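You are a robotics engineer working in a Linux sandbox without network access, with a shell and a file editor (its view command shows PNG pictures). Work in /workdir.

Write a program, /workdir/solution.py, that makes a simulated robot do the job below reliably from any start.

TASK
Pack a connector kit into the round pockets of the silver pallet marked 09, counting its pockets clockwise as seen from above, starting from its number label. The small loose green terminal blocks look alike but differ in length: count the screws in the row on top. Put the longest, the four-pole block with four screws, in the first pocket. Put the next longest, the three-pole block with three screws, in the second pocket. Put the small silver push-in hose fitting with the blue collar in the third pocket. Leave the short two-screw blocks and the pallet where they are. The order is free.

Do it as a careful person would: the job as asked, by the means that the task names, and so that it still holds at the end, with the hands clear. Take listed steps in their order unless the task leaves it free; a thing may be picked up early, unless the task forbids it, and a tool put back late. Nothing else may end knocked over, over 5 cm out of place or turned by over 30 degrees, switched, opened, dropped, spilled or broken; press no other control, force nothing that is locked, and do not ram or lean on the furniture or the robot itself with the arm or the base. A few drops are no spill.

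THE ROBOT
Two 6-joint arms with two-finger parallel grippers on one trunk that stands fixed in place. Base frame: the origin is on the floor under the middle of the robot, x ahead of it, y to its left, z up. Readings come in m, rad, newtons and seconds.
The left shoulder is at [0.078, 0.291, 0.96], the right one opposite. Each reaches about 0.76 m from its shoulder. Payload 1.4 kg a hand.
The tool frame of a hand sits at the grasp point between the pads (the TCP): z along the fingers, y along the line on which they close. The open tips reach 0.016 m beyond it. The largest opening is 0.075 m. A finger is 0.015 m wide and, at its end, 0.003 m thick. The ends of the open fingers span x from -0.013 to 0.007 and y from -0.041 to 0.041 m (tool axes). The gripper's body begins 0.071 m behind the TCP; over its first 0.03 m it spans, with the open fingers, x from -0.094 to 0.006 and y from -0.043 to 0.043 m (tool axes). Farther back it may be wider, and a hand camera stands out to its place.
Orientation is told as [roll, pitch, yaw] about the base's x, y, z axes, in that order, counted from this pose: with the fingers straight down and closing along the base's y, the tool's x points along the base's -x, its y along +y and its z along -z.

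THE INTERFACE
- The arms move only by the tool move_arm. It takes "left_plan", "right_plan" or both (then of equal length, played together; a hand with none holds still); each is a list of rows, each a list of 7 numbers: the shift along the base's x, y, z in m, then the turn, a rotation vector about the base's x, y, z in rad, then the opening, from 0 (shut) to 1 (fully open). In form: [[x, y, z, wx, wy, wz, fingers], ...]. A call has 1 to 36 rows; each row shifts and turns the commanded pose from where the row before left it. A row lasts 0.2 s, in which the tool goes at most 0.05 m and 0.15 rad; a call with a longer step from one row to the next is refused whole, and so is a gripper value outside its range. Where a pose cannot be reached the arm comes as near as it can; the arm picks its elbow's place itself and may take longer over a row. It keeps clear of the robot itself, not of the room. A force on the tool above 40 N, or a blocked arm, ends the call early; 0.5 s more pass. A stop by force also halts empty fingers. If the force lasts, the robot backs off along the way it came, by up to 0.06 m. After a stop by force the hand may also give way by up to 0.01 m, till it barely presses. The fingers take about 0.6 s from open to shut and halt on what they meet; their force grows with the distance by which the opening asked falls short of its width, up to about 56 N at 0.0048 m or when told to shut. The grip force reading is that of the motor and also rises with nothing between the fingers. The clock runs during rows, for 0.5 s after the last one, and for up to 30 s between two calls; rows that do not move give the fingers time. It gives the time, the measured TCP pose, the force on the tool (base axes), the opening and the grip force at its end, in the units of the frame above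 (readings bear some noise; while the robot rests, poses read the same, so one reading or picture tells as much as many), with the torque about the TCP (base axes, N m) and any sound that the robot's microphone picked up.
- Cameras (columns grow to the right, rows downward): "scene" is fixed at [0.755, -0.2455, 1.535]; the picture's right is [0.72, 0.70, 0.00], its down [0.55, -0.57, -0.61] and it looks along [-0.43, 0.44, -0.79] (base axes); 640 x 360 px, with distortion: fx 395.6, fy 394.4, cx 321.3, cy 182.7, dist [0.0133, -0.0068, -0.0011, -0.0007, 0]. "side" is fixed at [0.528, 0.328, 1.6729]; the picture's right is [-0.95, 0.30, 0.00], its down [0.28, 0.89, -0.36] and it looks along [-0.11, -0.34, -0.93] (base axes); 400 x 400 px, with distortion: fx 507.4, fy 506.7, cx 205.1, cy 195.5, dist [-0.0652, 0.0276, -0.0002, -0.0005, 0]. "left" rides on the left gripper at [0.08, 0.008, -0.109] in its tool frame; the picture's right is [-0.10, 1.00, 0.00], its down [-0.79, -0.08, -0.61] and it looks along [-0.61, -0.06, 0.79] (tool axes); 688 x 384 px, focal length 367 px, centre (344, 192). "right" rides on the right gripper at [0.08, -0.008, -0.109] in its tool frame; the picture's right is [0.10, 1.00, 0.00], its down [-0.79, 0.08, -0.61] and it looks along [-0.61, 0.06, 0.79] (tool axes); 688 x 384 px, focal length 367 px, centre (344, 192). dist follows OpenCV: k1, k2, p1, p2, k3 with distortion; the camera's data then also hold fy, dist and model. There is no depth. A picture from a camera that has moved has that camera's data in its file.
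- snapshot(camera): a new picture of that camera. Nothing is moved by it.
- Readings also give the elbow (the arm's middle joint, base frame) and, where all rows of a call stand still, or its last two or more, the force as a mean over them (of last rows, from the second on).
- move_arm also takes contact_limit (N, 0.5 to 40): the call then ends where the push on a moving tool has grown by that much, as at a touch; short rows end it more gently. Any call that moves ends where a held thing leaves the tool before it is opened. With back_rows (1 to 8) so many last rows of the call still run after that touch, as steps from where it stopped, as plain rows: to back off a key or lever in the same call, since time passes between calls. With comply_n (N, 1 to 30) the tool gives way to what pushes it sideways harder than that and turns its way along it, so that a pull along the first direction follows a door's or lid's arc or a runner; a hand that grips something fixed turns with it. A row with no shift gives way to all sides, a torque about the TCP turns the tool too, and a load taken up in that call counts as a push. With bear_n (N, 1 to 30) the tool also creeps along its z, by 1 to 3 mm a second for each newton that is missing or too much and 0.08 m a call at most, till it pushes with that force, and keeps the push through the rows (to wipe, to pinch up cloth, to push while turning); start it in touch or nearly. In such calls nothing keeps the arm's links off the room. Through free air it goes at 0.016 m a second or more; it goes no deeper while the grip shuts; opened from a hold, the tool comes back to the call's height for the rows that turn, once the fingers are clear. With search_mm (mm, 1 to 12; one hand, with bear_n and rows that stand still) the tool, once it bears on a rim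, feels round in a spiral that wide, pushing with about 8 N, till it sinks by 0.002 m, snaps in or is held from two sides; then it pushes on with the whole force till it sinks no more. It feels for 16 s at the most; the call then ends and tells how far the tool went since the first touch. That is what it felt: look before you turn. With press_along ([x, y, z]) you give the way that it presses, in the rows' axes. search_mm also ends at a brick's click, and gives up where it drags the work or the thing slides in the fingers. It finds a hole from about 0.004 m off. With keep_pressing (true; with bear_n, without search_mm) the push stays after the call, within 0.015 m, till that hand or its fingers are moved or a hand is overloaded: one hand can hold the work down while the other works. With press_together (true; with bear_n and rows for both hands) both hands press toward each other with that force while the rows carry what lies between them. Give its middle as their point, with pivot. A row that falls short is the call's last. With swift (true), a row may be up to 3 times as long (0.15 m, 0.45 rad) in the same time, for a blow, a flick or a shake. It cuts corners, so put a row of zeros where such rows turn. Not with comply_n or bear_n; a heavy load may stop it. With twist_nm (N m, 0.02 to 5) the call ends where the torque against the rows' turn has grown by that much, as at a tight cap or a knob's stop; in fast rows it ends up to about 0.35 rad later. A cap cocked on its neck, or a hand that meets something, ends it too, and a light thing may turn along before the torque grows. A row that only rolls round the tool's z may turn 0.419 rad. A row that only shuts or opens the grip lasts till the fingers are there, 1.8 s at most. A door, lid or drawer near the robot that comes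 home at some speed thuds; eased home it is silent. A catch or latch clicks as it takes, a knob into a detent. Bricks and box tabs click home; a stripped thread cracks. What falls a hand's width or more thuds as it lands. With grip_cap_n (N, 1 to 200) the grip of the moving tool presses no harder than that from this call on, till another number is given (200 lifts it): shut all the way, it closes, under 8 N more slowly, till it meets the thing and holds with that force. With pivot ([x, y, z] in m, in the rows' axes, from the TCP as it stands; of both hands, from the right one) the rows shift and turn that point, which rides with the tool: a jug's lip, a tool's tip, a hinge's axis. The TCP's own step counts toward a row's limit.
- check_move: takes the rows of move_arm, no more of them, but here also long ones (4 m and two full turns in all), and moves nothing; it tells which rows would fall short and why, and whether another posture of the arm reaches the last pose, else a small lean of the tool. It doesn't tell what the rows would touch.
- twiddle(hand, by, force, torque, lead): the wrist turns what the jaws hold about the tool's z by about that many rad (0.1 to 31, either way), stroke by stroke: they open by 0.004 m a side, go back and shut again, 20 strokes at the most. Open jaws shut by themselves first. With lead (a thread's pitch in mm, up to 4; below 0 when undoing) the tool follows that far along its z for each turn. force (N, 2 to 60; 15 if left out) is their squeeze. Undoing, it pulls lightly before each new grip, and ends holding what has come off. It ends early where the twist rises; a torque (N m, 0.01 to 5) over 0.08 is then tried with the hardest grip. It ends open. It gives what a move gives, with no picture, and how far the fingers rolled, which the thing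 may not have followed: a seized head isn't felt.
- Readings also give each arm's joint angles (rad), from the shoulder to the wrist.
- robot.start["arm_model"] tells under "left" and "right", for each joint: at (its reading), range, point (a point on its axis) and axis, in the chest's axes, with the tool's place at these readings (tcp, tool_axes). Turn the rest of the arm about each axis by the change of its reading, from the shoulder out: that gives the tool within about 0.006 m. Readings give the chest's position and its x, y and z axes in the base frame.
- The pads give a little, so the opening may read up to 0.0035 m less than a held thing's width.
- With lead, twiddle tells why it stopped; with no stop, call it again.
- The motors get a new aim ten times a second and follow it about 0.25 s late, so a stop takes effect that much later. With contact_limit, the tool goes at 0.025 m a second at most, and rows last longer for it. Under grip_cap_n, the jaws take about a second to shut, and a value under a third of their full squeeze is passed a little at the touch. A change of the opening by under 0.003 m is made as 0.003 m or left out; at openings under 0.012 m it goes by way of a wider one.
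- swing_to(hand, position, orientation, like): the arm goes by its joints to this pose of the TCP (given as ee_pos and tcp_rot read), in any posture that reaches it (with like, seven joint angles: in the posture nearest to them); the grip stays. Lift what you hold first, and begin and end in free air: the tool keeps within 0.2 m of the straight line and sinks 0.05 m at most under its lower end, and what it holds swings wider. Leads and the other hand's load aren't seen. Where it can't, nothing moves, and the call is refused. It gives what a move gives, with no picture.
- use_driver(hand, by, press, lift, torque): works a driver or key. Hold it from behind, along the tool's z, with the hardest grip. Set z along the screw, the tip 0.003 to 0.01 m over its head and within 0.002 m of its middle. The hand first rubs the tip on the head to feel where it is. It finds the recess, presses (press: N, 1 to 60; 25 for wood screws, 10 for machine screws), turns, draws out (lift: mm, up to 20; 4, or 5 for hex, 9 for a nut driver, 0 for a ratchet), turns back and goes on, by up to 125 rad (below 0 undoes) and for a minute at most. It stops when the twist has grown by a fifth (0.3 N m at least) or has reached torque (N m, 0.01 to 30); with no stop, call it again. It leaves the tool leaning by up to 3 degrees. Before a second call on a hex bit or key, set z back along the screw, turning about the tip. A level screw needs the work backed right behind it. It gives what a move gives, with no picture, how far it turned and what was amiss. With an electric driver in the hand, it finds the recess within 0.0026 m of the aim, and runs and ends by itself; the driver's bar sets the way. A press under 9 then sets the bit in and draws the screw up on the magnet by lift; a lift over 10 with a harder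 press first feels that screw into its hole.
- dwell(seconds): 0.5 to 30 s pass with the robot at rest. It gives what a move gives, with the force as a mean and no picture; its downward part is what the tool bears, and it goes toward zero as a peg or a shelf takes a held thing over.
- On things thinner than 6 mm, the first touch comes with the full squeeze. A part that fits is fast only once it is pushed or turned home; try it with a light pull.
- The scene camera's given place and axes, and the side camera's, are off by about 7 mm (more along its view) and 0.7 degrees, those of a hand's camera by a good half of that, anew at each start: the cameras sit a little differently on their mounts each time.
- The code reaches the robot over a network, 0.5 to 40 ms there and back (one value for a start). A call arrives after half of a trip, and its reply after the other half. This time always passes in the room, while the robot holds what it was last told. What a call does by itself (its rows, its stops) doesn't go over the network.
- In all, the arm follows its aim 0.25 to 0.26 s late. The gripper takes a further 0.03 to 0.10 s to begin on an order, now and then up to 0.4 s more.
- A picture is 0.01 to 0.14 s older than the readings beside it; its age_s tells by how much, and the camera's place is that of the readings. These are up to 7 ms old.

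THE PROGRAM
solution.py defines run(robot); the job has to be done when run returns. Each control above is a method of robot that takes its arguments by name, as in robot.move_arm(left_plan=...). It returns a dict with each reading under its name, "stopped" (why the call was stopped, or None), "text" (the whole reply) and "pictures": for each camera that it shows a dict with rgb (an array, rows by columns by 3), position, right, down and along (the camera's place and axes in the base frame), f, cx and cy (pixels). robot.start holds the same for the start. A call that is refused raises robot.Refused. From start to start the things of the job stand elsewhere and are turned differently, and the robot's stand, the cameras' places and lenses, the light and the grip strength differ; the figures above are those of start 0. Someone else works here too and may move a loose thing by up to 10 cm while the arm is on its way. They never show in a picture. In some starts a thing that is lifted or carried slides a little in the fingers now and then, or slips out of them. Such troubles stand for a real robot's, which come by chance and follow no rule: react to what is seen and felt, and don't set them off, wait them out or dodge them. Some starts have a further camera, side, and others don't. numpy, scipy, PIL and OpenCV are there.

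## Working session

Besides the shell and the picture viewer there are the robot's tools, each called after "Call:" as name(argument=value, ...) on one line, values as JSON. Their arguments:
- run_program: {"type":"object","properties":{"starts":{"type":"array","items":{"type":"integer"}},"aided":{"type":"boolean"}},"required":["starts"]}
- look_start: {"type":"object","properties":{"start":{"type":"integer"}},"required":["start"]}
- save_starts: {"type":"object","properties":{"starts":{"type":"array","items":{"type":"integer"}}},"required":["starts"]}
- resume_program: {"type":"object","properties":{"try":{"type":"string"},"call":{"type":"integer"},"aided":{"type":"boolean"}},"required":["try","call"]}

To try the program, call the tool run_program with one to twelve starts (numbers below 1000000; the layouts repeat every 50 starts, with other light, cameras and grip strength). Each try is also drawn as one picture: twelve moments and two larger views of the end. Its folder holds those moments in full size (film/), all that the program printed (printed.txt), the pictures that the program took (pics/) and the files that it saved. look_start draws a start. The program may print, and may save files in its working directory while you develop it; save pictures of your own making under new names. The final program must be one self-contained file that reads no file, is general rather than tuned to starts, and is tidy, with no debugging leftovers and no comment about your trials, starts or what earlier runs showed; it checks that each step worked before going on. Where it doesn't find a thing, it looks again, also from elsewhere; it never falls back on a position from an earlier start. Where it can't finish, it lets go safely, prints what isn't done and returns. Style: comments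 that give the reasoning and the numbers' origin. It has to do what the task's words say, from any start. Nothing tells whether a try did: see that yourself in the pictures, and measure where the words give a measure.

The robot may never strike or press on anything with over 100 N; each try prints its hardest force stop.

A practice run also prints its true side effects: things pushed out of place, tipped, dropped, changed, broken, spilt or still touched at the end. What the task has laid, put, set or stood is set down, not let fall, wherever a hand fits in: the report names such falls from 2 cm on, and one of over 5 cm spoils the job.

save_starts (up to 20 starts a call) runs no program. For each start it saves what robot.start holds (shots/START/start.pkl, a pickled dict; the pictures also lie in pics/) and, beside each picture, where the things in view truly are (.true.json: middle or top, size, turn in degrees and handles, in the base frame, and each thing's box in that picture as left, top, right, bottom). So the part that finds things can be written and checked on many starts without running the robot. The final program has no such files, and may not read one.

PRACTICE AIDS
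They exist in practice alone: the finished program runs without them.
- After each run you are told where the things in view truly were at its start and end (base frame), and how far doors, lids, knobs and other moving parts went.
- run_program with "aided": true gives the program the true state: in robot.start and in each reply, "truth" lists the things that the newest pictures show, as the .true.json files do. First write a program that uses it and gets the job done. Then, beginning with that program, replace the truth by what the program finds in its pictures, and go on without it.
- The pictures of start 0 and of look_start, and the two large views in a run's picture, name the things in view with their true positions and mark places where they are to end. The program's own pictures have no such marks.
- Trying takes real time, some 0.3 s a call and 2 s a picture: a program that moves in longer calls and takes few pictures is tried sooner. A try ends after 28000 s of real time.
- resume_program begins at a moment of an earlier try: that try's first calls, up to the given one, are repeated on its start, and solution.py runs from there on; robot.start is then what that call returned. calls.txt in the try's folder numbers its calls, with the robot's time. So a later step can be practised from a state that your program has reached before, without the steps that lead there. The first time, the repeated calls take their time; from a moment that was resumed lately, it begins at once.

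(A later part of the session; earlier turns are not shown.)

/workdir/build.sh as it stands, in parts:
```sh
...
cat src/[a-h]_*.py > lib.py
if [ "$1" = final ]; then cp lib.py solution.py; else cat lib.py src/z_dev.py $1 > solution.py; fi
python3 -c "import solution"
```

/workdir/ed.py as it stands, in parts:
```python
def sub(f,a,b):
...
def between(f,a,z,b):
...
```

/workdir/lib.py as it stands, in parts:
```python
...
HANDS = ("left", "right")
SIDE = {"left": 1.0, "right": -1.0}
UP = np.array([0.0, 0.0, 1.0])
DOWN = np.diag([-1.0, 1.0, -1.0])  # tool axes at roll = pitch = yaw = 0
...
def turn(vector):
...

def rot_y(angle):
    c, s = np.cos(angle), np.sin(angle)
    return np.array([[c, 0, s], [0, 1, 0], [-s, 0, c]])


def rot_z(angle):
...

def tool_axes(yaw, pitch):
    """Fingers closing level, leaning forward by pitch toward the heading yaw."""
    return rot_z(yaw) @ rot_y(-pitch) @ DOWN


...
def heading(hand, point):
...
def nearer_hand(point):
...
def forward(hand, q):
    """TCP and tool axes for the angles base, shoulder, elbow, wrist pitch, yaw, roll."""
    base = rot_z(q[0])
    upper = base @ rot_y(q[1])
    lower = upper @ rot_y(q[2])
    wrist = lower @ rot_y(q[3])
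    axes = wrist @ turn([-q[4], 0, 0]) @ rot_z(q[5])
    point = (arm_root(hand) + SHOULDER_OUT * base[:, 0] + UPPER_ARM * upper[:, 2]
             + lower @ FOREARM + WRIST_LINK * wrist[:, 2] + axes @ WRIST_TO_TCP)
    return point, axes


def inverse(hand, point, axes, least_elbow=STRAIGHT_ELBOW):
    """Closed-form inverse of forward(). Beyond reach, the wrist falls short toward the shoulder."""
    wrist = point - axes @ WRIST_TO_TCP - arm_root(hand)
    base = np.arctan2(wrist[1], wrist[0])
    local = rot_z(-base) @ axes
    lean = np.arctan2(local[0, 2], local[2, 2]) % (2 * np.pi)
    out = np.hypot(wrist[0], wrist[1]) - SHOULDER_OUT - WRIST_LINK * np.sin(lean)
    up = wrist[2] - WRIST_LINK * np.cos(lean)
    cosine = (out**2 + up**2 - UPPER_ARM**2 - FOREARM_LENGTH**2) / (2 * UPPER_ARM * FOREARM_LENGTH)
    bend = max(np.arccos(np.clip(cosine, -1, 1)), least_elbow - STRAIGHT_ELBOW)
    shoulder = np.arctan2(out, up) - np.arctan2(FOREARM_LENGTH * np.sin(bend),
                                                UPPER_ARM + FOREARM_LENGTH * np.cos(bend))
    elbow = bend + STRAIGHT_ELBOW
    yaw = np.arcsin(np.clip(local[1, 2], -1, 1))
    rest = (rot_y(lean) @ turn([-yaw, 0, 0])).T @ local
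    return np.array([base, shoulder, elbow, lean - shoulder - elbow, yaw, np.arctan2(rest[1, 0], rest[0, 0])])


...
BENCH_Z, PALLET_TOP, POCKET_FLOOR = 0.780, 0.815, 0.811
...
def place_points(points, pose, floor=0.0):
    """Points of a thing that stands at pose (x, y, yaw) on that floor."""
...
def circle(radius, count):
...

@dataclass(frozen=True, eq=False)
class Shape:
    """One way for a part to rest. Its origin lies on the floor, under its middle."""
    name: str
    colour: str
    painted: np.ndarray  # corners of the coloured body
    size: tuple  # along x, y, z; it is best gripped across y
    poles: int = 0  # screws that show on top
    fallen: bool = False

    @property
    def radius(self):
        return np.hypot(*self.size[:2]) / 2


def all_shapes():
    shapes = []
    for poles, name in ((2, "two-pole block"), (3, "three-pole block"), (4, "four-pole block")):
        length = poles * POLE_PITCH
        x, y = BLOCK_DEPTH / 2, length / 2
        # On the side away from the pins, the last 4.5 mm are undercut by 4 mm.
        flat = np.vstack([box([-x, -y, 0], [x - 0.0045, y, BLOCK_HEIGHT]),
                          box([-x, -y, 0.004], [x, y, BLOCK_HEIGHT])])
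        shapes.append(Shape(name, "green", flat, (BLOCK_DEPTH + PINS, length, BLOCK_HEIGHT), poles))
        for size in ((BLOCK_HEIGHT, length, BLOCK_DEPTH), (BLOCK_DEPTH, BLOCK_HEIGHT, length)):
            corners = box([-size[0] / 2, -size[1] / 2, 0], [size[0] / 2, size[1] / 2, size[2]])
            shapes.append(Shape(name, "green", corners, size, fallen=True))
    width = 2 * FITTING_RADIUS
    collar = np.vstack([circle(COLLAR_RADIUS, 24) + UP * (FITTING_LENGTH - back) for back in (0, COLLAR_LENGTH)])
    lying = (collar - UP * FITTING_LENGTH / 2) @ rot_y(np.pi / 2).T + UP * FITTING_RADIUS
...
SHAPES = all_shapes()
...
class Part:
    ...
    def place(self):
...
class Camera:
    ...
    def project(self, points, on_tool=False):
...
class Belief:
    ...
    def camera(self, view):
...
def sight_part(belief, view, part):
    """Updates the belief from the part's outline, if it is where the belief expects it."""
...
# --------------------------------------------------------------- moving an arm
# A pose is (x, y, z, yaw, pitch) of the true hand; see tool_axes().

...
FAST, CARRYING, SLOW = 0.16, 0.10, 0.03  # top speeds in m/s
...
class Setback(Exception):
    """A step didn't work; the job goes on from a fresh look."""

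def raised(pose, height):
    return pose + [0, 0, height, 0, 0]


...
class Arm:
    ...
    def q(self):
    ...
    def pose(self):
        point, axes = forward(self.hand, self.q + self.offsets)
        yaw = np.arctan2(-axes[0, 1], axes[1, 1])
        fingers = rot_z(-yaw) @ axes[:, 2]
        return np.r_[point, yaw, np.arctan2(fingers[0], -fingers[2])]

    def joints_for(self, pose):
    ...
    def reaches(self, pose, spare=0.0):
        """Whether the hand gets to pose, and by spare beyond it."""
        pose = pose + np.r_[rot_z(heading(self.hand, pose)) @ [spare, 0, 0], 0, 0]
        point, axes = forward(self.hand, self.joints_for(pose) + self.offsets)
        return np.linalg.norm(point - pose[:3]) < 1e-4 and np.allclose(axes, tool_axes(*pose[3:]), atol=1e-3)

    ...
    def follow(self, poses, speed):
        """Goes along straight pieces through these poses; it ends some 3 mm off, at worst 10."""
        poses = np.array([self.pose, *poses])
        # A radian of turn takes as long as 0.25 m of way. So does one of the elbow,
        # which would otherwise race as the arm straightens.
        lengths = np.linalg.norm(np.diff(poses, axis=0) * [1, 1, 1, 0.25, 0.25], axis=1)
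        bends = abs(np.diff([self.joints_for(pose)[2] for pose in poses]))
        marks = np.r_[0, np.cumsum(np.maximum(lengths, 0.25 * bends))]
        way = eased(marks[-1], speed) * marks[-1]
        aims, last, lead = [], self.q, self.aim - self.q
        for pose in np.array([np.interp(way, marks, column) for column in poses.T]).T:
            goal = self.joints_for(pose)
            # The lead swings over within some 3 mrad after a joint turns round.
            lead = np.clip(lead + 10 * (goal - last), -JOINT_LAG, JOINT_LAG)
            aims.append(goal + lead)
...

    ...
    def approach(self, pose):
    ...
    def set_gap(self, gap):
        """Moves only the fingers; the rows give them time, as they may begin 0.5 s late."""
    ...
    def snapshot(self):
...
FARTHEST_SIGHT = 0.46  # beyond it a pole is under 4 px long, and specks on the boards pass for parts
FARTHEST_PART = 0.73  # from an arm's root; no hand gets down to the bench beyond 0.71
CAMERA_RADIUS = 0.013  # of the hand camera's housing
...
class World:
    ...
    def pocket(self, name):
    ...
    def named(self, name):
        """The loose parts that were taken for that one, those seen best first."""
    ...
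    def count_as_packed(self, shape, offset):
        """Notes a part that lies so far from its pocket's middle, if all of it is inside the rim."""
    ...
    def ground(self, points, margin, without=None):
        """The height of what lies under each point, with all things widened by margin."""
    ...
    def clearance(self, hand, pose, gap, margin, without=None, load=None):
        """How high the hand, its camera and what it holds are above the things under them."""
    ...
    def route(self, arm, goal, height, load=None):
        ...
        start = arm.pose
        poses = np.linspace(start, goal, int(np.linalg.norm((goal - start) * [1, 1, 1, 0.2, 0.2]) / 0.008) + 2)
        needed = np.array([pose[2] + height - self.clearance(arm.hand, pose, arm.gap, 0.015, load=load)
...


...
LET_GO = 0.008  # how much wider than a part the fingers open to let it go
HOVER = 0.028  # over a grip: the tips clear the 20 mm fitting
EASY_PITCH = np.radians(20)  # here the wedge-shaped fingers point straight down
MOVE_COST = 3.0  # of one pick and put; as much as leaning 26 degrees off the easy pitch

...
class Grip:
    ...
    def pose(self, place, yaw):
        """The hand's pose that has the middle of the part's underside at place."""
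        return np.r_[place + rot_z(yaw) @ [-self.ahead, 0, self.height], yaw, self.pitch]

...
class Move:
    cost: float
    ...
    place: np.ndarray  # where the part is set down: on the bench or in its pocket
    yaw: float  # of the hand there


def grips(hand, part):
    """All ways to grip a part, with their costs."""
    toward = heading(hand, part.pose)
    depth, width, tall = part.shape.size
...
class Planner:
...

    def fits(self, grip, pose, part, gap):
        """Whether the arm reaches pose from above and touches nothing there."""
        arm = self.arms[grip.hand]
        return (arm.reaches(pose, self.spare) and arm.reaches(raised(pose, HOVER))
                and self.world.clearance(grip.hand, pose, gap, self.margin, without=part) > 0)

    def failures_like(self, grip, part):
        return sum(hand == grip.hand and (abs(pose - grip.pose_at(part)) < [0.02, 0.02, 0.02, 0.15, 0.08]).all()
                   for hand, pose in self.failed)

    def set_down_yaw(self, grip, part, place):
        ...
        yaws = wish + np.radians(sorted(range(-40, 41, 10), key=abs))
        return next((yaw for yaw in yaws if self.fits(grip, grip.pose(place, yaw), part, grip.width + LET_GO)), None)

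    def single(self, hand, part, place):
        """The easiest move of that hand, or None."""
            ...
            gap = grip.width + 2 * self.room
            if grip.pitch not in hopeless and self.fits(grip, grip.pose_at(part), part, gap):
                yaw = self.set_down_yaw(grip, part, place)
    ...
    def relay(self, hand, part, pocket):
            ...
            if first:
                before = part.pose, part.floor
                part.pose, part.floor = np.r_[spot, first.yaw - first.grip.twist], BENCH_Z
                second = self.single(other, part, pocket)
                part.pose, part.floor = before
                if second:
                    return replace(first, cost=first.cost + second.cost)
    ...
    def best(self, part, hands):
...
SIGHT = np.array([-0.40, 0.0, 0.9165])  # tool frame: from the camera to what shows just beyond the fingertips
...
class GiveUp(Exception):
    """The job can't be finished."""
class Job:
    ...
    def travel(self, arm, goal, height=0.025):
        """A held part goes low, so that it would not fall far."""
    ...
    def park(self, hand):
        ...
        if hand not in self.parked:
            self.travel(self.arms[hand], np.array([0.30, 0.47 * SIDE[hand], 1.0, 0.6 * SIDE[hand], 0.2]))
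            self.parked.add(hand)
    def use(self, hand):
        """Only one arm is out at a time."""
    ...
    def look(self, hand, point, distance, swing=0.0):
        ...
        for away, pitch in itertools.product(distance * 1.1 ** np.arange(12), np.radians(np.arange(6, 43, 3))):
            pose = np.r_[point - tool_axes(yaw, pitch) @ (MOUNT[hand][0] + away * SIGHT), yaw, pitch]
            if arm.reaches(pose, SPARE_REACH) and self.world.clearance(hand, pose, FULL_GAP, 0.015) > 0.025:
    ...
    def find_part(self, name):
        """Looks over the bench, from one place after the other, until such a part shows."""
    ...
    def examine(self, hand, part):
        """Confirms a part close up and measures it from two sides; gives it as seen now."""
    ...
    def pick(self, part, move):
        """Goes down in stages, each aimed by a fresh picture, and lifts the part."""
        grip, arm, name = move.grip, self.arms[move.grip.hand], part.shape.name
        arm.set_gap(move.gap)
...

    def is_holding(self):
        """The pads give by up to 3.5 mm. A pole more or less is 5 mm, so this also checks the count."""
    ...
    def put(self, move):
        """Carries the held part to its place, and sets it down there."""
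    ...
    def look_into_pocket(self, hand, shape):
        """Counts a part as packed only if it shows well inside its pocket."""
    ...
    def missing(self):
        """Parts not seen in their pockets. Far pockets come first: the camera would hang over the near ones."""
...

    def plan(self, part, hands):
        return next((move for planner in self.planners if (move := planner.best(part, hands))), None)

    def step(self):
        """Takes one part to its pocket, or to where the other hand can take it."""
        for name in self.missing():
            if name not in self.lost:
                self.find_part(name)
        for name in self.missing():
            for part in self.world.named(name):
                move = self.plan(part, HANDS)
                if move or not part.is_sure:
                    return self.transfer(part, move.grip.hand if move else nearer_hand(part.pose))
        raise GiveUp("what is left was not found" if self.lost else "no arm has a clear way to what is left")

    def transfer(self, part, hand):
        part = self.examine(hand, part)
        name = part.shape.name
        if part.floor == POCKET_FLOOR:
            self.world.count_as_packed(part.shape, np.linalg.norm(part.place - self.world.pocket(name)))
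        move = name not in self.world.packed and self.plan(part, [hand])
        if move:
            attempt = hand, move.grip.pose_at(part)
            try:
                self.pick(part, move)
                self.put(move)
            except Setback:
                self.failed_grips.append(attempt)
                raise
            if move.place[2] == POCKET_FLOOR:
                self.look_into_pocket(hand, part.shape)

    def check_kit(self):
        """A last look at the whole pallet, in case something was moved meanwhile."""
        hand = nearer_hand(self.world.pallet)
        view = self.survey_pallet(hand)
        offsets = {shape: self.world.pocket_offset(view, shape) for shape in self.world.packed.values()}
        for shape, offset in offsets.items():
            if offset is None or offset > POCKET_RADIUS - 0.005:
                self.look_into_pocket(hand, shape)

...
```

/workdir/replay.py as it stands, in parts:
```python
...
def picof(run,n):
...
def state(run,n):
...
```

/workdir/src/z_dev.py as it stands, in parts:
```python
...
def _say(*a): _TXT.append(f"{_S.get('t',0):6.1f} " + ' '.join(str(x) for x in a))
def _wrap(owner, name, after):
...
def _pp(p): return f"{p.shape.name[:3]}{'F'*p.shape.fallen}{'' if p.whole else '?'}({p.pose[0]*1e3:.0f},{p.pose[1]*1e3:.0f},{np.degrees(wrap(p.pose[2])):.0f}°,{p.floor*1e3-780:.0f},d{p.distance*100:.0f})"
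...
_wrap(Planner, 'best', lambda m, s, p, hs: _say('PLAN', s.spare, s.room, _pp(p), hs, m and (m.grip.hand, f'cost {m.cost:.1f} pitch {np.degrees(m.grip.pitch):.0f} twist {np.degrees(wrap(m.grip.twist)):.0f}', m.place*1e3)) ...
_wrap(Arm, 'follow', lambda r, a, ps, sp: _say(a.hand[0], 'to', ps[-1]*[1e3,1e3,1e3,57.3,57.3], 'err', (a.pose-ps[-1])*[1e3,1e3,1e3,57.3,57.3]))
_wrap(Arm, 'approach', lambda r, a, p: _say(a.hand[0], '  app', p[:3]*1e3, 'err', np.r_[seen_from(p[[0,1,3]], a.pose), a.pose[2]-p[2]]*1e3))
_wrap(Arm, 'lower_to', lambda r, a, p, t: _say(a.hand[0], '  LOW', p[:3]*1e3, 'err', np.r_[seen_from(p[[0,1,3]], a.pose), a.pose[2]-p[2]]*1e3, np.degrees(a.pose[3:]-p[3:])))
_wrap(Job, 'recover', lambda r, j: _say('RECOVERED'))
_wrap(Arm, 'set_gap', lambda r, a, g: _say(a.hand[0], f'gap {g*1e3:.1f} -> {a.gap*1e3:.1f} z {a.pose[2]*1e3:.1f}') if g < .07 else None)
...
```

```bash
cd /workdir && cat > /tmp/p4.py <<'E'
from ed import *
sub('a_geom.py','''def tool_axes(yaw, pitch):
    """Fingers closing level, leaning forward by pitch toward the heading yaw."""
    return rot_z(yaw) @ rot_y(-pitch) @ DOWN
''','''def tool_axes(yaw, pitch, bank=0.0):
    """Fingers leaning forward by pitch toward the heading yaw; without bank, they close level."""
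    return rot_z(yaw) @ rot_x(bank) @ rot_y(-pitch) @ DOWN
''')
sub('a_geom.py','''def rot_y(angle):''','''def rot_x(angle):
    c, s = np.cos(angle), np.sin(angle)
    return np.array([[1, 0, 0], [0, c, -s], [0, s, c]])


def rot_y(angle):''')
sub('a_geom.py','turn([-q[4], 0, 0])','rot_x(-q[4])')
sub('a_geom.py','turn([-yaw, 0, 0])','rot_x(-yaw)')
sub('e_arm.py','(x, y, z, yaw, pitch) of','(x, y, z, yaw, pitch, bank) of')
sub('e_arm.py','''def raised(pose, height):
    return pose + [0, 0, height, 0, 0]
''','''def shifted(pose, step):
    return pose + np.r_[step, 0, 0, 0]


def raised(pose, height):
    return shifted(pose, height * UP)


def way_length(steps):
    """A radian of turn counts as 0.25 m of way."""
    return np.linalg.norm(steps * np.repeat([1, 0.25], 3), axis=-1)
''')
sub('e_arm.py','''        yaw = np.arctan2(-axes[0, 1], axes[1, 1])
        fingers = rot_z(-yaw) @ axes[:, 2]
        return np.r_[point, yaw, np.arctan2(fingers[0], -fingers[2])]
''','''        yaw, bank, lean = Rotation.from_matrix(axes @ DOWN).as_euler("ZXY")
        return np.r_[point, yaw, -lean, bank]
''')
sub('e_arm.py','''pose + np.r_[rot_z(heading(self.hand, pose)) @ [spare, 0, 0], 0, 0]''','''shifted(pose, rot_z(heading(self.hand, pose)) @ [spare, 0, 0])''')
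between('e_arm.py','''        # A radian of turn takes as long''','''        way = eased''','''        # The elbow would race as the arm straightens, so its turn is paced like one of the hand.
        bends = abs(np.diff([self.joints_for(pose)[2] for pose in poses]))
        marks = np.r_[0, np.cumsum(np.maximum(way_length(np.diff(poses, axis=0)), 0.25 * bends))]
''')
sub('f_world.py','int(np.linalg.norm((goal - start) * [1, 1, 1, 0.2, 0.2]) / 0.008) + 2','int(way_length(goal - start) / 0.008) + 2')
sub('g_plan.py','yaw, self.pitch]','yaw, self.pitch, 0]')
sub('g_plan.py','''    def fits(self, grip, pose, part, gap):
        """Whether the arm reaches pose from above and touches nothing there."""
        arm = self.arms[grip.hand]
        return (arm.reaches(pose, self.spare) and arm.reaches(raised(pose, HOVER))
                and self.world.clearance(grip.hand, pose, gap, self.margin, without=part) > 0)
''','''    def fits(self, hand, pose, part, gap):
        """Whether the arm reaches pose from above and touches nothing there."""
        arm = self.arms[hand]
        return (arm.reaches(pose, self.spare) and arm.reaches(raised(pose, HOVER))
                and self.world.clearance(hand, pose, gap, self.margin, without=part) > 0)
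''')
sub('g_plan.py','''        return sum(hand == grip.hand and (abs(pose - grip.pose_at(part)) < [0.02, 0.02, 0.02, 0.15, 0.08]).all()
                   for hand, pose in self.failed)
''','''        return sum(hand == grip.hand and way_length(pose - grip.pose_at(part)) < 0.025 for hand, pose in self.failed)
''')
sub('g_plan.py','''        return next((yaw for yaw in yaws if self.fits(grip, grip.pose(place, yaw), part, grip.width + LET_GO)), None)''','''        gap = grip.width + LET_GO
        return next((yaw for yaw in yaws if self.fits(grip.hand, grip.pose(place, yaw), part, gap)), None)''')
sub('g_plan.py','self.fits(grip, grip.pose_at(part), part, gap)','self.fits(hand, grip.pose_at(part), part, gap)')
sub('g_plan.py','''                before = part.pose, part.floor
                part.pose, part.floor = np.r_[spot, first.yaw - first.grip.twist], BENCH_Z
                second = self.single(other, part, pocket)
                part.pose, part.floor = before
''','''                with supposed(part, np.r_[spot, first.yaw - first.grip.twist]):
                    second = self.single(other, part, pocket)
''')
sub('g_plan.py','''def grips(hand, part):''','''@dataclass
class Slide:
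    """A fingertip laid on a part draws it along the bench.

    No level grip gets beyond 0.71 m, where the camera under the hand would meet the
    bench. Turned on its side, the hand can lie flatter and reaches 0.05 m farther.
    """
    hand: str
    bank: float
    beyond: float  # the part's middle, the tip
    step: np.ndarray

    def pose_at(self, part):
        toward, side = heading(self.hand, part.pose), np.sign(self.bank)
        angles = toward - side * np.pi / 2, 0.0, self.bank
        tip = tool_axes(*angles) @ [0.0, -side * (SLIDE_GAP / 2 + 0.002), 0.014]
        return np.r_[part.place + rot_z(toward) @ [self.beyond, 0, part.shape.size[2]] - tip, angles]


@contextlib.contextmanager
def supposed(part, pose):
    """For planning: as if the part lay there on the bench."""
    before = part.pose, part.floor
    part.pose, part.floor = pose, BENCH_Z
    yield
    part.pose, part.floor = before


def grips(hand, part):''')
sub('g_plan.py','''MOVE_COST = 3.0''','''SLIDE_GAP = 0.02  # of the fingers in a slide: the lower one then hangs below the gripper's body
SLIDE_PRESS = 0.005  # how far below a part's top a slide aims; the soft arm makes a few newtons of it
MOVE_COST = 3.0''')
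open('/workdir/src/g_plan.py','a').write('''
    def slide(self, part):
        """A slide toward the nearer arm, to where the part can be gripped; or None."""
        hand = nearer_hand(part.pose)
        shares = np.linspace(0, 1, 9)[:, None]
        for length, swing in itertools.product((0.07, 0.05, 0.03), (0.0, 0.4, -0.4)):
            step = rot_z(heading(hand, part.pose) + swing) @ [-length, 0, 0]
            if self.world.ground(part.place + shares[1:] * step, part.shape.radius, part).max() > BENCH_Z:
                continue
            with supposed(part, part.pose + step):
                if not self.best(part, HANDS):
                    continue
            for beyond, bank, side in itertools.product((0.005, 0.0), np.radians(np.arange(50, 71, 2)), (1, -1)):
                slide = Slide(hand, side * bank, beyond, step)
                pressed = raised(slide.pose_at(part), -SLIDE_PRESS)
                if all(self.fits(hand, shifted(pressed, way), part, SLIDE_GAP) for way in shares * step):
                    return slide
        return None
''')
sub('h_job.py','0.6 * SIDE[hand], 0.2]))','0.6 * SIDE[hand], 0.2, 0]))')
sub('h_job.py','away * SIGHT), yaw, pitch]','away * SIGHT), yaw, pitch, 0]')
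sub('h_job.py','''    def is_holding(self):''','''    def draw_in(self, part, slide):
        """Slides a part nearer; the next look tells how far it came along."""
        arm = self.use(slide.hand)
        arm.set_gap(SLIDE_GAP)
        self.travel(arm, raised(slide.pose_at(part), HOVER), 0.010)
        for height in (0.012, 0.002):
            if not sight_part(self.belief, arm.snapshot(), part):
                raise Setback(f"the {part.shape.name} is not where it was")
            arm.approach(raised(slide.pose_at(part), height))
        pressed = raised(slide.pose_at(part), -SLIDE_PRESS)
        arm.approach(pressed)
        arm.follow([shifted(pressed, slide.step)], SLOW)
        part.pose = part.pose + slide.step
        arm.follow([raised(arm.pose, HOVER)], SLOW)

    def is_holding(self):''')
between('h_job.py','''    def plan(self, part, hands):''','''    def check_kit''','''    def plan(self, part, hands):
        """A move, or else a slide, with the widest allowance that gives one."""
        moves = (planner.best(part, hands) for planner in self.planners)
        slides = (planner.slide(part) for planner in self.planners if nearer_hand(part.pose) in hands)
        return next(filter(None, itertools.chain(moves, slides)), None)

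    def step(self):
        """Takes one part to its pocket, or to where it is easier to get."""
        for name in self.missing():
            if name not in self.lost:
                self.find_part(name)
        for name in self.missing():
            for part in self.world.named(name):
                plan = self.plan(part, HANDS)
                if plan or not part.is_sure:
                    return self.handle(part, plan.hand if plan else nearer_hand(part.pose))
        raise GiveUp("what is left was not found" if self.lost else "no arm has a clear way to what is left")

    def handle(self, part, hand):
        part = self.examine(hand, part)
        name = part.shape.name
        if part.floor == POCKET_FLOOR:
            self.world.count_as_packed(part.shape, np.linalg.norm(part.place - self.world.pocket(name)))
        plan = name not in self.world.packed and self.plan(part, [hand])
        if isinstance(plan, Slide):
            self.draw_in(part, plan)
        elif plan:
            self.transfer(part, plan)

    def transfer(self, part, move):
        attempt = move.hand, move.grip.pose_at(part)
        try:
            self.pick(part, move)
            self.put(move)
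        except Setback:
            self.failed_grips.append(attempt)
            raise
        if move.place[2] == POCKET_FLOOR:
            self.look_into_pocket(move.hand, part.shape)

''')
sub('g_plan.py','''    yaw: float  # of the hand there
''','''    yaw: float  # of the hand there

    @property
    def hand(self):
        return self.grip.hand
''')
sub('h_job.py','self.arms[move.grip.hand]','self.arms[move.hand]')
sub('f_world.py',"FARTHEST_PART = 0.73  # from an arm's root; no hand gets down to the bench beyond 0.71","FARTHEST_PART = 0.77  # from an arm's root; no fingertip gets down to the bench beyond it")
sub('z_dev.py',"ps[-1]*[1e3,1e3,1e3,57.3,57.3], 'err', (a.pose-ps[-1])*[1e3,1e3,1e3,57.3,57.3]","ps[-1]*[1e3,1e3,1e3,57.3,57.3,57.3], 'err', (a.pose-ps[-1])*[1e3,1e3,1e3,57.3,57.3,57.3]")
sub('z_dev.py',"_wrap(Job, 'recover'","_wrap(Planner, 'slide', lambda m, s, p: _say('SLIDE', s.spare, s.room, _pp(p), m and (m.hand, np.degrees(m.bank), m.beyond, m.step*1e3)))\n_wrap(Job, 'recover'")
E
python3 /tmp/p4.py && ./build.sh && python3 - <<'E'
from lib import *
import time
for p in ([.3,.4,.2],[-1.2,0,1.1],[1.9,0.1,-1.2]):
    a=tool_axes(*p); y,b,l=Rotation.from_matrix(a@DOWN).as_euler("ZXY"); print(y,-l,b)
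E
grep -n "swing_to\|snapshot" runs/014_start2/calls.txt | sed -n 20,28p; sed -n 118,128p runs/014_start2/log.txt | cut -c1-200
```

```text
0.30000000000000004 0.4 0.19999999999999996
-1.2000000000000002 -1.1102230246251565e-16 1.1
1.9 0.09999999999999998 -1.2
56:56 105.2 s snapshot
58:58 107.0 s snapshot
60:60 108.3 s snapshot
66:66 120.2 s snapshot
75:75 133.0 s snapshot
79:79 146.8 s snapshot
81:81 149.8 s snapshot
83:83 152.1 s snapshot
85:85 158.4 s snapshot
 145.5 r to [ 626.9 -109.8  846.3   -3.6   36. ] err [ 1.4  0.4  3.1 -0.2  0.2]
 146.8 SNAP 79 right four[ 686. -110.  787.] thre[596. -90. 787.] push[629. 119. 821.] conv[598.  49. 797.]
 146.8  pallet False 8/13 s=1.4 [586.6  49.6 309.5]
 146.8  seen two(662,-185,0°,0,d21) fou(673,-115,0°,0,d20) | kept thr(584,-96,0°,0,d26)
 146.8  part True s=1.8 e=0.29 n=24 bias=-1.2 fou(677,-115,0°,0,d20) rel [48.2 -3.8 69. ]
 149.8 r to [ 637.3 -134.7  846.3   36.7   36. ] err [ 0.9  0.7  0.8 -0.1  0. ]
 149.8 SNAP 81 right four[739. -51. 787.] thre[596. -90. 787.] push[629. 119. 821.] conv[598.  49. 797.]
 149.8  pallet True 46/79 s=1.9 [586.5  49.4 309.5]
 149.8  part False s=27.5 e=1.85 n=24 bias=-5.5 fou(677,-115,0°,0,d20) rel [41.  -8.4 67.5]
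 149.8  seen fou(725,-57,0°,0,d27) | kept thr(584,-96,0°,0,d26) two(662,-185,0°,0,d21)
 149.8  part True s=1.5 e=0.17 n=24 bias=-1.2 fou(726,-56,0°,0,d27) rel [117.1   8.   67.7]
```

Call:
resume_program(try="014_start2", call=82, aided=true)

```text
start 2: the program ran to its end; ended at 563 s after 180 calls; force stops 1, the hardest at 40 N; side effects: none; picture: runs/015_start2/film.png
truly, at the start (base frame, m): four-pole terminal block middle [0.686, -0.11, 0.787], turned -90.0 degrees; front right pocket of pallet nine top [0.579, -0.01, 0.811], turned -50.0 degrees; three-pole terminal block middle [0.596, -0.09, 0.787], turned -90.0 degrees; front left pocket of pallet nine top [0.534, 0.044, 0.811], turned -50.0 degrees; push-in fitting middle [0.683, -0.227, 0.79], turned -75.0 degrees; rear left pocket of pallet nine top [0.625, 0.12, 0.811], turned -50.0 degrees; conveyor pallet middle [0.598, 0.049, 0.797], turned -50.0 degrees; two-pole terminal block middle [0.676, -0.18, 0.787], turned -90.0 degrees
truly, at the end (base frame, m): four-pole terminal block middle [0.579, -0.009, 0.818], turned -60.0 degrees; front right pocket of pallet nine top [0.579, -0.01, 0.811], turned -50.0 degrees; three-pole terminal block middle [0.533, 0.044, 0.818], turned -53.0 degrees; front left pocket of pallet nine top [0.534, 0.044, 0.811], turned -50.0 degrees; push-in fitting middle [0.629, 0.119, 0.821], turned -44.0 degrees; rear left pocket of pallet nine top [0.625, 0.12, 0.811], turned -50.0 degrees; conveyor pallet middle [0.598, 0.049, 0.797], turned -50.0 degrees
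Setback: the fitting is not where it seemed to be.
Setback: the four-pole block is not where it was.
Setback: the four-pole block is not where it was.
Setback: the four-pole block is not where it was.
Setback: the right arm was stopped: stopped in row 17 (right hand): the force on the tool passed its limit at 40 N (the readings are from after the stop); the commanded pose is now the measured one.
Setback: the four-pole block is not where it was.
Setback: the four-pole block is not where it was.
The kit is packed.
VERDICT four 0.6/818 thre 1.6/818 push 3.8/821
t=562.8 calls=179 pics=58 cpu=43
```

```bash
cd /workdir && sed -e 's/ thre\[.*//' runs/015_start2/log.txt | grep -v "PLAN.*None" | awk '$1>205 && $1<470' | cut -c1-170 | head -120
```

```text
 208.6 r to [ 300.  -470.  1000.   -34.4   11.5    0. ] err [ 1.3 -0.9 -0.8  0.  -0.4  0.1]
 214.7 l to [582.4 104.4 886.3   1.5  27.    0. ] err [0.1 0.  1.7 0.1 0.  0.1]
 214.7 SNAP 27 left four[739. -51. 787.]
 214.7  pallet True 54/55 s=1.2 [587.8  48.7 309.1]
 214.7  seen | kept thr(583,-96,0°,0,d30) two(663,-188,-5°,0,d40) fou(725,-58,-180°,0,d33)
 218.3 l to [582.4 103.5 916.    1.5  27.1   0. ] err [ 0.3 -0.   0.3 -0.   0.1 -0. ]
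 218.3 RECOVERED
 220.6 l to [510.   76.9 940.4 -25.5  21.    0. ] err [-4.3  1.6 -5.3 -0.  -1.3 -0.1]
 220.6 SNAP 30 left four[739. -51. 787.]
 220.6  pallet True 138/139 s=1.2 [587.7  48.8 309.2]
 220.6  seen | kept thr(583,-96,0°,0,d30) two(663,-188,-5°,0,d40) fou(725,-58,-180°,0,d33)
 223.1 l to [449.5 156.  966.  -19.2   6.    0. ] err [-4.1  1.1 -2.3 -0.  -1.  -0.3]
 223.1 SNAP 32 left four[739. -51. 787.]
 223.1  pallet True 83/83 s=1.1 [587.7  48.7 309.2]
 223.1  seen fit(614,113,70°,31,d35) | kept thr(583,-96,0°,0,d30) two(663,-188,-5°,0,d40) fou(725,-58,-180°,0,d33)
 223.1 PLAN 0.012 0.009 fit(614,113,70°,31,d35) ('left', 'right') ('left', 'cost 3.3 pitch 28 twist -89', array([611.6, 113.1, 811. ]))
 226.2 l to [547.4 103.4 921.7   1.4  24.    0. ] err [ 1.5 -1.3  0.7  0.1  0.3 -0.1]
 226.2 SNAP 34 left four[739. -51. 787.]
 226.2  pallet True 82/82 s=1.1 [587.8  48.6 309.2]
 226.2  seen fit(615,112,-110°,31,d24) | kept thr(583,-96,0°,0,d30) two(663,-188,-5°,0,d40) fou(725,-58,-180°,0,d33)
 226.2  part True s=0.9 e=0.48 n=24 bias=0.7 fit(615,112,-110°,31,d24) rel [ 66.8   9.  111.6]
 229.4 l to [584.1 127.1 886.3 -38.7  27.    0. ] err [0.7 0.5 2.1 0.1 0.  0.1]
 229.4 SNAP 36 left four[739. -51. 787.]
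 229.4  pallet True 105/106 s=0.9 [587.6  48.8 309.3]
 229.4  part True s=2.5 e=0.84 n=24 bias=1.9 fit(614,113,-110°,31,d24) rel [33.3  7.7 77.7]
 229.4 PLAN 0.012 0.009 fou(659,-82,-180°,0,d33) ('left', 'right') ('right', 'cost 5.0 pitch 40 twist -175', array([563.8, -15.6, 811. ]))
 229.4 SLIDE 0.012 0.009 fou(725,-58,-180°,0,d33) ('right', np.float64(54.0), 0.005, array([-65.8, -24. ,   0. ]))
 238.7 l to [ 300.   470.  1000.    34.4   11.5    0. ] err [ 1.  -0.8 -0.4 -0.3  0.  -0.2]
 245.4 r to [630.5 -49.5 862.1  -0.   42.    0. ] err [ 0.  -1.2  0.8 -0.2  0.  -0.1]
 245.4 SNAP 39 right four[739. -51. 787.]
 245.4  pallet False 13/20 s=1.3 [587.6  48.9 309.3]
 245.4  seen fou(726,-58,-180°,0,d25) | kept thr(583,-96,0°,0,d30) two(663,-188,-5°,0,d40)
 245.4  part True s=0.9 e=0.32 n=24 bias=-0.6 fou(728,-58,-179°,0,d25) rel [97.8 -7.9 84.7]
 248.4 r to [ 655.8 -107.6  858.8   40.    42.     0. ] err [-0.9 -0.6 -4.4 -0.2 -0.3 -0. ]
 248.4 SNAP 41 right four[739. -51. 787.]
 248.4  pallet True 46/73 s=2.6 [587.4  48.3 309.3]
 248.4  part True s=1.5 e=0.63 n=24 bias=-0.7 fou(727,-57,-176°,0,d25) rel [87.8 -9.5 75.8]
 248.4 PLAN 0.012 0.009 fou(661,-81,-176°,0,d25) ('left', 'right') ('right', 'cost 5.0 pitch 40 twist -175', array([563.6, -16.1, 811. ]))
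 248.4 SLIDE 0.012 0.009 fou(727,-57,-176°,0,d25) ('right', np.float64(54.0), 0.005, array([-65.8, -24. ,   0. ]))
 253.2 r gap 20.0 -> 20.0 z 850.9
 259.9 r to [727.2 -56.3 839.9 -69.9   0.   54. ] err [ 0.2  0.7 -3.1  0.1  0.  -0.5]
 259.9 SNAP 44 right four[739. -51. 787.]
 259.9  part False s=17.9 e=1.10 n=24 bias=-2.0 fou(727,-57,-176°,0,d25) rel [ 1.6 -1.3 57.7]
 262.4 r to [727.4 -55.6 864.9 -69.9   0.   53.5] err [-0.3  0.1 -3.6 -0.1 -0.1 -0.3]
 262.4 RECOVERED
 269.2 r to [503.7   2.6 931.1  33.4  27.    0. ] err [0.9 0.3 3.8 0.  0.  0. ]
 270.7 SNAP 48 right four[739. -51. 787.]
 270.7  pallet True 109/111 s=1.7 [587.3  48.1 309.3]
 270.7  seen | kept thr(583,-96,0°,0,d30) two(663,-188,-5°,0,d40) fou(727,-57,-176°,0,d25)
 270.7 PLAN 0.012 0.009 fou(661,-81,-176°,0,d25) ('left', 'right') ('right', 'cost 5.0 pitch 40 twist -175', array([563.4, -16.3, 811. ]))
 270.7 SLIDE 0.012 0.009 fou(727,-57,-176°,0,d25) ('right', np.float64(54.0), 0.005, array([-65.8, -24. ,   0. ]))
 276.5 r to [617.2 -48.6 868.8   0.   42.    0. ] err [1.  1.3 2.8 0.2 0.3 0.4]
 276.5 SNAP 50 right four[739. -51. 787.]
 276.5  pallet True 18/24 s=1.0 [587.3  48.2 309.2]
 276.5  seen fou(724,-59,-180°,0,d27) | kept thr(583,-96,0°,0,d30) two(663,-188,-5°,0,d40)
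 276.5  part True s=1.0 e=0.33 n=24 bias=-0.7 fou(725,-59,-179°,0,d27) rel [107.4 -12.9  92.8]
 279.5 r to [ 652.9 -109.   858.8   40.    42.     0. ] err [ 0.8 -0.4  2.4 -0.   0.2 -0.2]
 279.5 SNAP 52 right four[739. -51. 787.]
 279.5  pallet True 47/72 s=2.4 [587.2  47.9 309.3]
 279.5  part True s=1.1 e=0.49 n=24 bias=-0.6 fou(724,-59,-177°,0,d27) rel [86.3 -8.4 82.6]
 279.5 PLAN 0.012 0.009 fou(658,-83,-177°,0,d27) ('left', 'right') ('right', 'cost 4.8 pitch 40 twist -180', array([563.4, -16.5, 811. ]))
 279.5 SLIDE 0.012 0.009 fou(724,-59,-177°,0,d27) ('right', np.float64(54.0), 0.005, array([-65.8, -23.8,   0. ]))
 284.1 r gap 20.0 -> 21.2 z 860.9
 290.8 r to [724.7 -59.1 839.9 -70.1   0.   54. ] err [2.1 1.  3.2 0.  0.2 0.3]
 290.8 SNAP 55 right four[739. -51. 787.]
 290.8  part False s=21.7 e=1.28 n=24 bias=-2.6 fou(724,-59,-177°,0,d27) rel [ 1.1 -2.9 63.9]
 293.4 r to [726.7 -58.1 871.1 -70.1   0.2  54.3] err [ 0.2  0.4  0.   0.1 -0.1 -0.3]
 293.4 RECOVERED
 300.1 r to [503.4   2.2 931.1  33.4  27.    0. ] err [ 2.   0.9 -1.7  0.1 -0.5 -0. ]
 301.6 SNAP 59 right four[739. -51. 787.]
 301.6  pallet True 117/119 s=1.9 [587.1  47.7 309.2]
 301.6  seen | kept thr(583,-96,0°,0,d30) two(663,-188,-5°,0,d40) fou(724,-59,-177°,0,d27)
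 301.6 PLAN 0.012 0.009 fou(658,-83,-177°,0,d27) ('left', 'right') ('right', 'cost 4.8 pitch 40 twist -180', array([563.2, -16.7, 811. ]))
 301.6 SLIDE 0.012 0.009 fou(724,-59,-177°,0,d27) ('right', np.float64(54.0), 0.005, array([-65.8, -23.8,   0. ]))
 307.4 r to [614.7 -51.1 868.8  -0.1  42.    0. ] err [ 3.6 -0.3  4.5 -0.   0.7  0.3]
 307.4 SNAP 61 right four[739. -51. 787.]
 307.4  pallet False 16/21 s=1.1 [587.1  47.7 309.2]
 307.4  seen fou(722,-60,-180°,0,d27) | kept thr(583,-96,0°,0,d30) two(663,-188,-5°,0,d40)
 307.4  part True s=0.9 e=0.28 n=24 bias=-0.7 fou(723,-60,-178°,0,d27) rel [105.1  -8.9  94.5]
 310.5 r to [ 650.8 -109.8  858.8   40.    42.     0. ] err [ 1.6 -0.6  1.9  0.   0.2 -0. ]
 310.5 SNAP 63 right four[739. -51. 787.]
 310.5  pallet True 46/73 s=1.9 [587.1  47.5 309.2]
 310.5  part True s=1.2 e=0.59 n=24 bias=-0.7 fou(724,-60,-176°,0,d27) rel [86.6 -8.4 82.3]
 310.5 PLAN 0.012 0.009 fou(658,-84,-176°,0,d27) ('left', 'right') ('right', 'cost 4.8 pitch 40 twist -180', array([563.2, -16.9, 811. ]))
 310.5 SLIDE 0.012 0.009 fou(724,-60,-176°,0,d27) ('right', np.float64(54.0), 0.005, array([-65.8, -23.8,   0. ]))
 315.3 r gap 20.0 -> 20.0 z 861.5
 322.0 r to [724.2 -59.6 839.9 -70.1   0.   54. ] err [ 1.1  0.6 -1.4 -0.2 -0.3  0. ]
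 322.0 SNAP 66 right four[739. -51. 787.]
 322.0  part False s=8.7 e=0.77 n=24 bias=-0.7 fou(724,-60,-176°,0,d27) rel [ 1.  -2.1 59.4]
 324.6 r to [725.3 -59.  866.5 -70.3  -0.3  54. ] err [ 0.6  0.2 -3.4  0.  -0.   0. ]
 324.6 RECOVERED
 331.3 r to [503.3   1.9 931.1  33.4  27.    0. ] err [ 3.4  1.3  2.2 -0.1  0.2  0.1]
 332.8 SNAP 70 right four[739. -51. 787.]
 332.8  pallet True 122/126 s=1.4 [587.   47.4 309.2]
 332.8  seen | kept thr(583,-96,0°,0,d30) two(663,-188,-5°,0,d40) fou(724,-60,-176°,0,d27)
 332.8 PLAN 0.012 0.009 fou(658,-84,-176°,0,d27) ('left', 'right') ('right', 'cost 4.8 pitch 40 twist -180', array([563.1, -17. , 811. ]))
 332.8 SLIDE 0.012 0.009 fou(724,-60,-176°,0,d27) ('right', np.float64(54.0), 0.005, array([-65.8, -23.8,   0. ]))
 338.7 r to [614.2 -51.5 868.8  -0.2  42.    0. ] err [ 2.8  2.2  3.9 -0.   0.6  0.5]
 338.7 SNAP 72 right four[739. -51. 787.]
 338.7  pallet True 18/24 s=1.1 [587.   47.5 309.2]
 338.7  seen fou(724,-60,-180°,0,d27) | kept thr(583,-96,0°,0,d30) two(663,-188,-5°,0,d40)
 338.7  part True s=0.8 e=0.37 n=24 bias=-0.6 fou(724,-60,-179°,0,d27) rel [107.6 -11.9  94. ]
 341.7 r to [ 652.1 -110.   858.8   39.9   42.     0. ] err [ 1.1 -0.4  1.2  0.2  0.1  0. ]
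 341.7 SNAP 74 right four[739. -51. 787.]
 341.7  pallet True 45/74 s=1.9 [587.   47.3 309.2]
 341.7  part True s=1.2 e=0.56 n=24 bias=-0.7 fou(723,-60,-177°,0,d27) rel [86.1 -7.9 81.4]
 341.7 PLAN 0.012 0.009 fou(658,-84,-177°,0,d27) ('left', 'right') ('right', 'cost 4.8 pitch 40 twist -180', array([563.1, -17.1, 811. ]))
 341.7 SLIDE 0.012 0.009 fou(723,-60,-177°,0,d27) ('right', np.float64(54.0), 0.005, array([-65.8, -23.8,   0. ]))
 346.3 r gap 20.0 -> 20.0 z 858.9
 350.1 STOP stopped in row 17 (right hand): the force on the tool passed its limit at 40 N (the readings are from after the stop); the commanded pose is now the measured 
 353.4 r to [ 633.3 -100.1  842.6  -18.    16.9   25.6] err [-4.  -0.7  5.9  0.4  0.6  0.4]
 353.4 RECOVERED
 357.3 r to [503.2   1.6 931.1  33.4  27.    0. ] err [ 3.2  2.7  5.7 -0.1  1.   0. ]
 358.8 SNAP 81 right four[739. -51. 787.]
 358.8  pallet True 131/134 s=1.7 [586.9  47.1 309.2]
 358.8  seen | kept thr(583,-96,0°,0,d30) two(663,-188,-5°,0,d40) fou(723,-60,-177°,0,d27)
 358.8 PLAN 0.012 0.009 fou(658,-84,-177°,0,d27) ('left', 'right') ('right', 'cost 4.8 pitch 40 twist -180', array([563. , -17.2, 811. ]))
 358.8 SLIDE 0.012 0.009 fou(723,-60,-177°,0,d27) ('right', np.float64(54.0), 0.005, array([-65.8, -23.8,   0. ]))
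 365.4 r to [614.1 -51.8 868.8  -0.2  42.    0. ] err [2.9 0.1 3.4 0.1 0.7 0.3]
 365.4 SNAP 83 right four[739. -51. 787.]
```

```bash
cd /workdir && sed -e 's/ thre\[.*//' runs/015_start2/log.txt | grep -v "PLAN" | awk '$1>365 && $1<500' | grep -v "pallet\|seen" | cut -c1-150 | tail -42; cat > t26.py <<'E'
from replay import *
run=sys.argv[1];ims=[]
for n in map(int,sys.argv[2:]):
    b,v,l=state(run,n);c=b.camera(v);im=cv2.imread(picof(run,n)[0])
    sh=next(s for s in SHAPES if s.name=='four-pole block')
    for p in c.project(place_points(sh.painted,b['part'],BENCH_Z)): cv2.circle(im,tuple(p.round().astype(int).tolist()),1,(0,0,255),-1)
    ims.append(im)
cv2.imwrite('v/m.png',np.vstack([np.hstack(ims[i:i+2]) for i in range(0,len(ims),2)]))
E
python3 t26.py 015_start2 44 66 27 41
```

```text
 430.5 SLIDE 0.012 0.009 fou(723,-61,-177°,0,d27) ('right', np.float64(54.0), 0.005, array([-65.9, -23.7,   0. ]))
 435.1 r gap 20.0 -> 19.4 z 859.1
 441.8 r to [723.6 -60.8 839.9 -70.2   0.   54. ] err [ 1.2 -0.8  0.2 -0.1  0.1  0.1]
 441.8 SNAP 110 right four[739. -51. 787.]
 441.8  part True s=4.5 e=0.69 n=24 bias=0.0 fou(723,-60,-177°,0,d27) rel [-2.1 -1.7 62.8]
 443.8 r   app [723.3 -59.5 823.9] err [-0.8 -1.7  5.4]
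 443.8 SNAP 112 right four[739. -51. 787.]
 443.8  part True s=3.1 e=0.82 n=24 bias=0.3 fou(724,-59,-178°,0,d27) rel [ 1.6  2.1 50.1]
 445.6 r   app [724.5 -59.  813.9] err [-0.4  0.4  6.5]
 447.3 r   app [724.5 -59.  806.9] err [-0.2  2.3  5.5]
 456.3 r to [658.6 -82.7 806.9 -70.1   0.   54. ] err [ 3.7  1.8  6.7  0.1 -0.2  1.7]
 458.8 r to [662.3 -80.8 841.6 -70.   -0.2  55.7] err [-1.7 -0.9 -3.7  0.1  0.  -0.5]
 463.8 r to [614.9 -74.9 846.3  -0.1  36.    0. ] err [-0.1 -1.2 -2.4 -0.3  0.1 -0. ]
 465.3 SNAP 120 right four[688. -71. 787.]
 465.3  part True s=1.1 e=0.14 n=24 bias=-0.8 fou(679,-77,21°,0,d22) rel [65.2 -3.3 66.4]
 468.4 r to [ 638.8 -100.9  844.    39.8   39.     0. ] err [-1.2 -0.2 -0.3 -0.3  0.2  0. ]
 468.4 SNAP 122 right four[688. -71. 787.]
 468.4  part True s=2.5 e=0.27 n=24 bias=-1.2 fou(674,-77,20°,0,d22) rel [43.5 -6.1 63.9]
 471.1 r gap 38.3 -> 40.0 z 845.3
 473.1 r to [668.4 -79.  828.9  19.9  44.    0. ] err [ 1.4  0.7  3.1 -0.1  0.8 -0.3]
 473.1 SNAP 125 right four[688. -71. 787.]
 473.1  part True s=1.7 e=0.27 n=24 bias=-1.0 fou(675,-76,19°,0,d22) rel [ 5.8 -1.1 52.9]
 474.8 r   app [669.3 -78.4 816.9] err [2.5 0.1 4.4]
 474.8 SNAP 127 right four[688. -71. 787.]
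 474.8  part True s=1.6 e=0.27 n=24 bias=-1.0 fou(676,-76,19°,0,d22) rel [ 4.7 -1.2 42.1]
 476.6 r   app [670.  -78.  807.9] err [-1.2  0.4 -4.1]
 476.6 SNAP 129 right four[688. -71. 787.]
 476.6  part True s=1.4 e=0.30 n=24 bias=-1.0 fou(676,-76,19°,0,d22) rel [ 8.1 -1.1 24.6]
 477.8 r   app [670.5 -77.8 801.9] err [-0.9  0.4  0.9]
 478.9 r   app [670.5 -77.8 800.9] err [ 1.6  0.7 -0.6]
 480.0 r   LOW [670.5 -77.8 800.9] err [ 1.4  0.4 -0.6] [ 1.1  1.  -0.3]
 482.1 r gap 0.0 -> 19.7 z 797.7
 483.9 r to [671.7 -76.4 811.7  19.8  45.1  -0.1] err [-0.5 -0.3 -3.6 -0.  -0.3 -0. ]
 487.6 r to [558.8 -20.  849.3  29.3  44.    0. ] err [-0.8 -1.4 -4.  -0.4 -0.6 -0.1]
 487.6 SNAP 136 right four[579. -11. 834.]
 489.1 r   app [559.4 -19.  841.3] err [-0.   1.1  1.9]
 490.4 r   app [559.4 -19.  835.3] err [1.1 1.1 6. ]
 491.9 r   app [559.4 -19.  830.3] err [1.3 0.9 6. ]
 493.2 r   app [559.4 -19.  831.3] err [-0.3  1.4  0.9]
 494.3 r   LOW [559.4 -19.  831.3] err [-0.3  1.3  1. ] [-0.1  0.9 -0.2]
 495.6 r gap 28.3 -> 28.7 z 832.2
 498.1 r to [558.3 -17.9 860.2  29.2  44.9  -0.2] err [-0.3 -0.3 -2.8 -0.  -0.3 -0.1]
```

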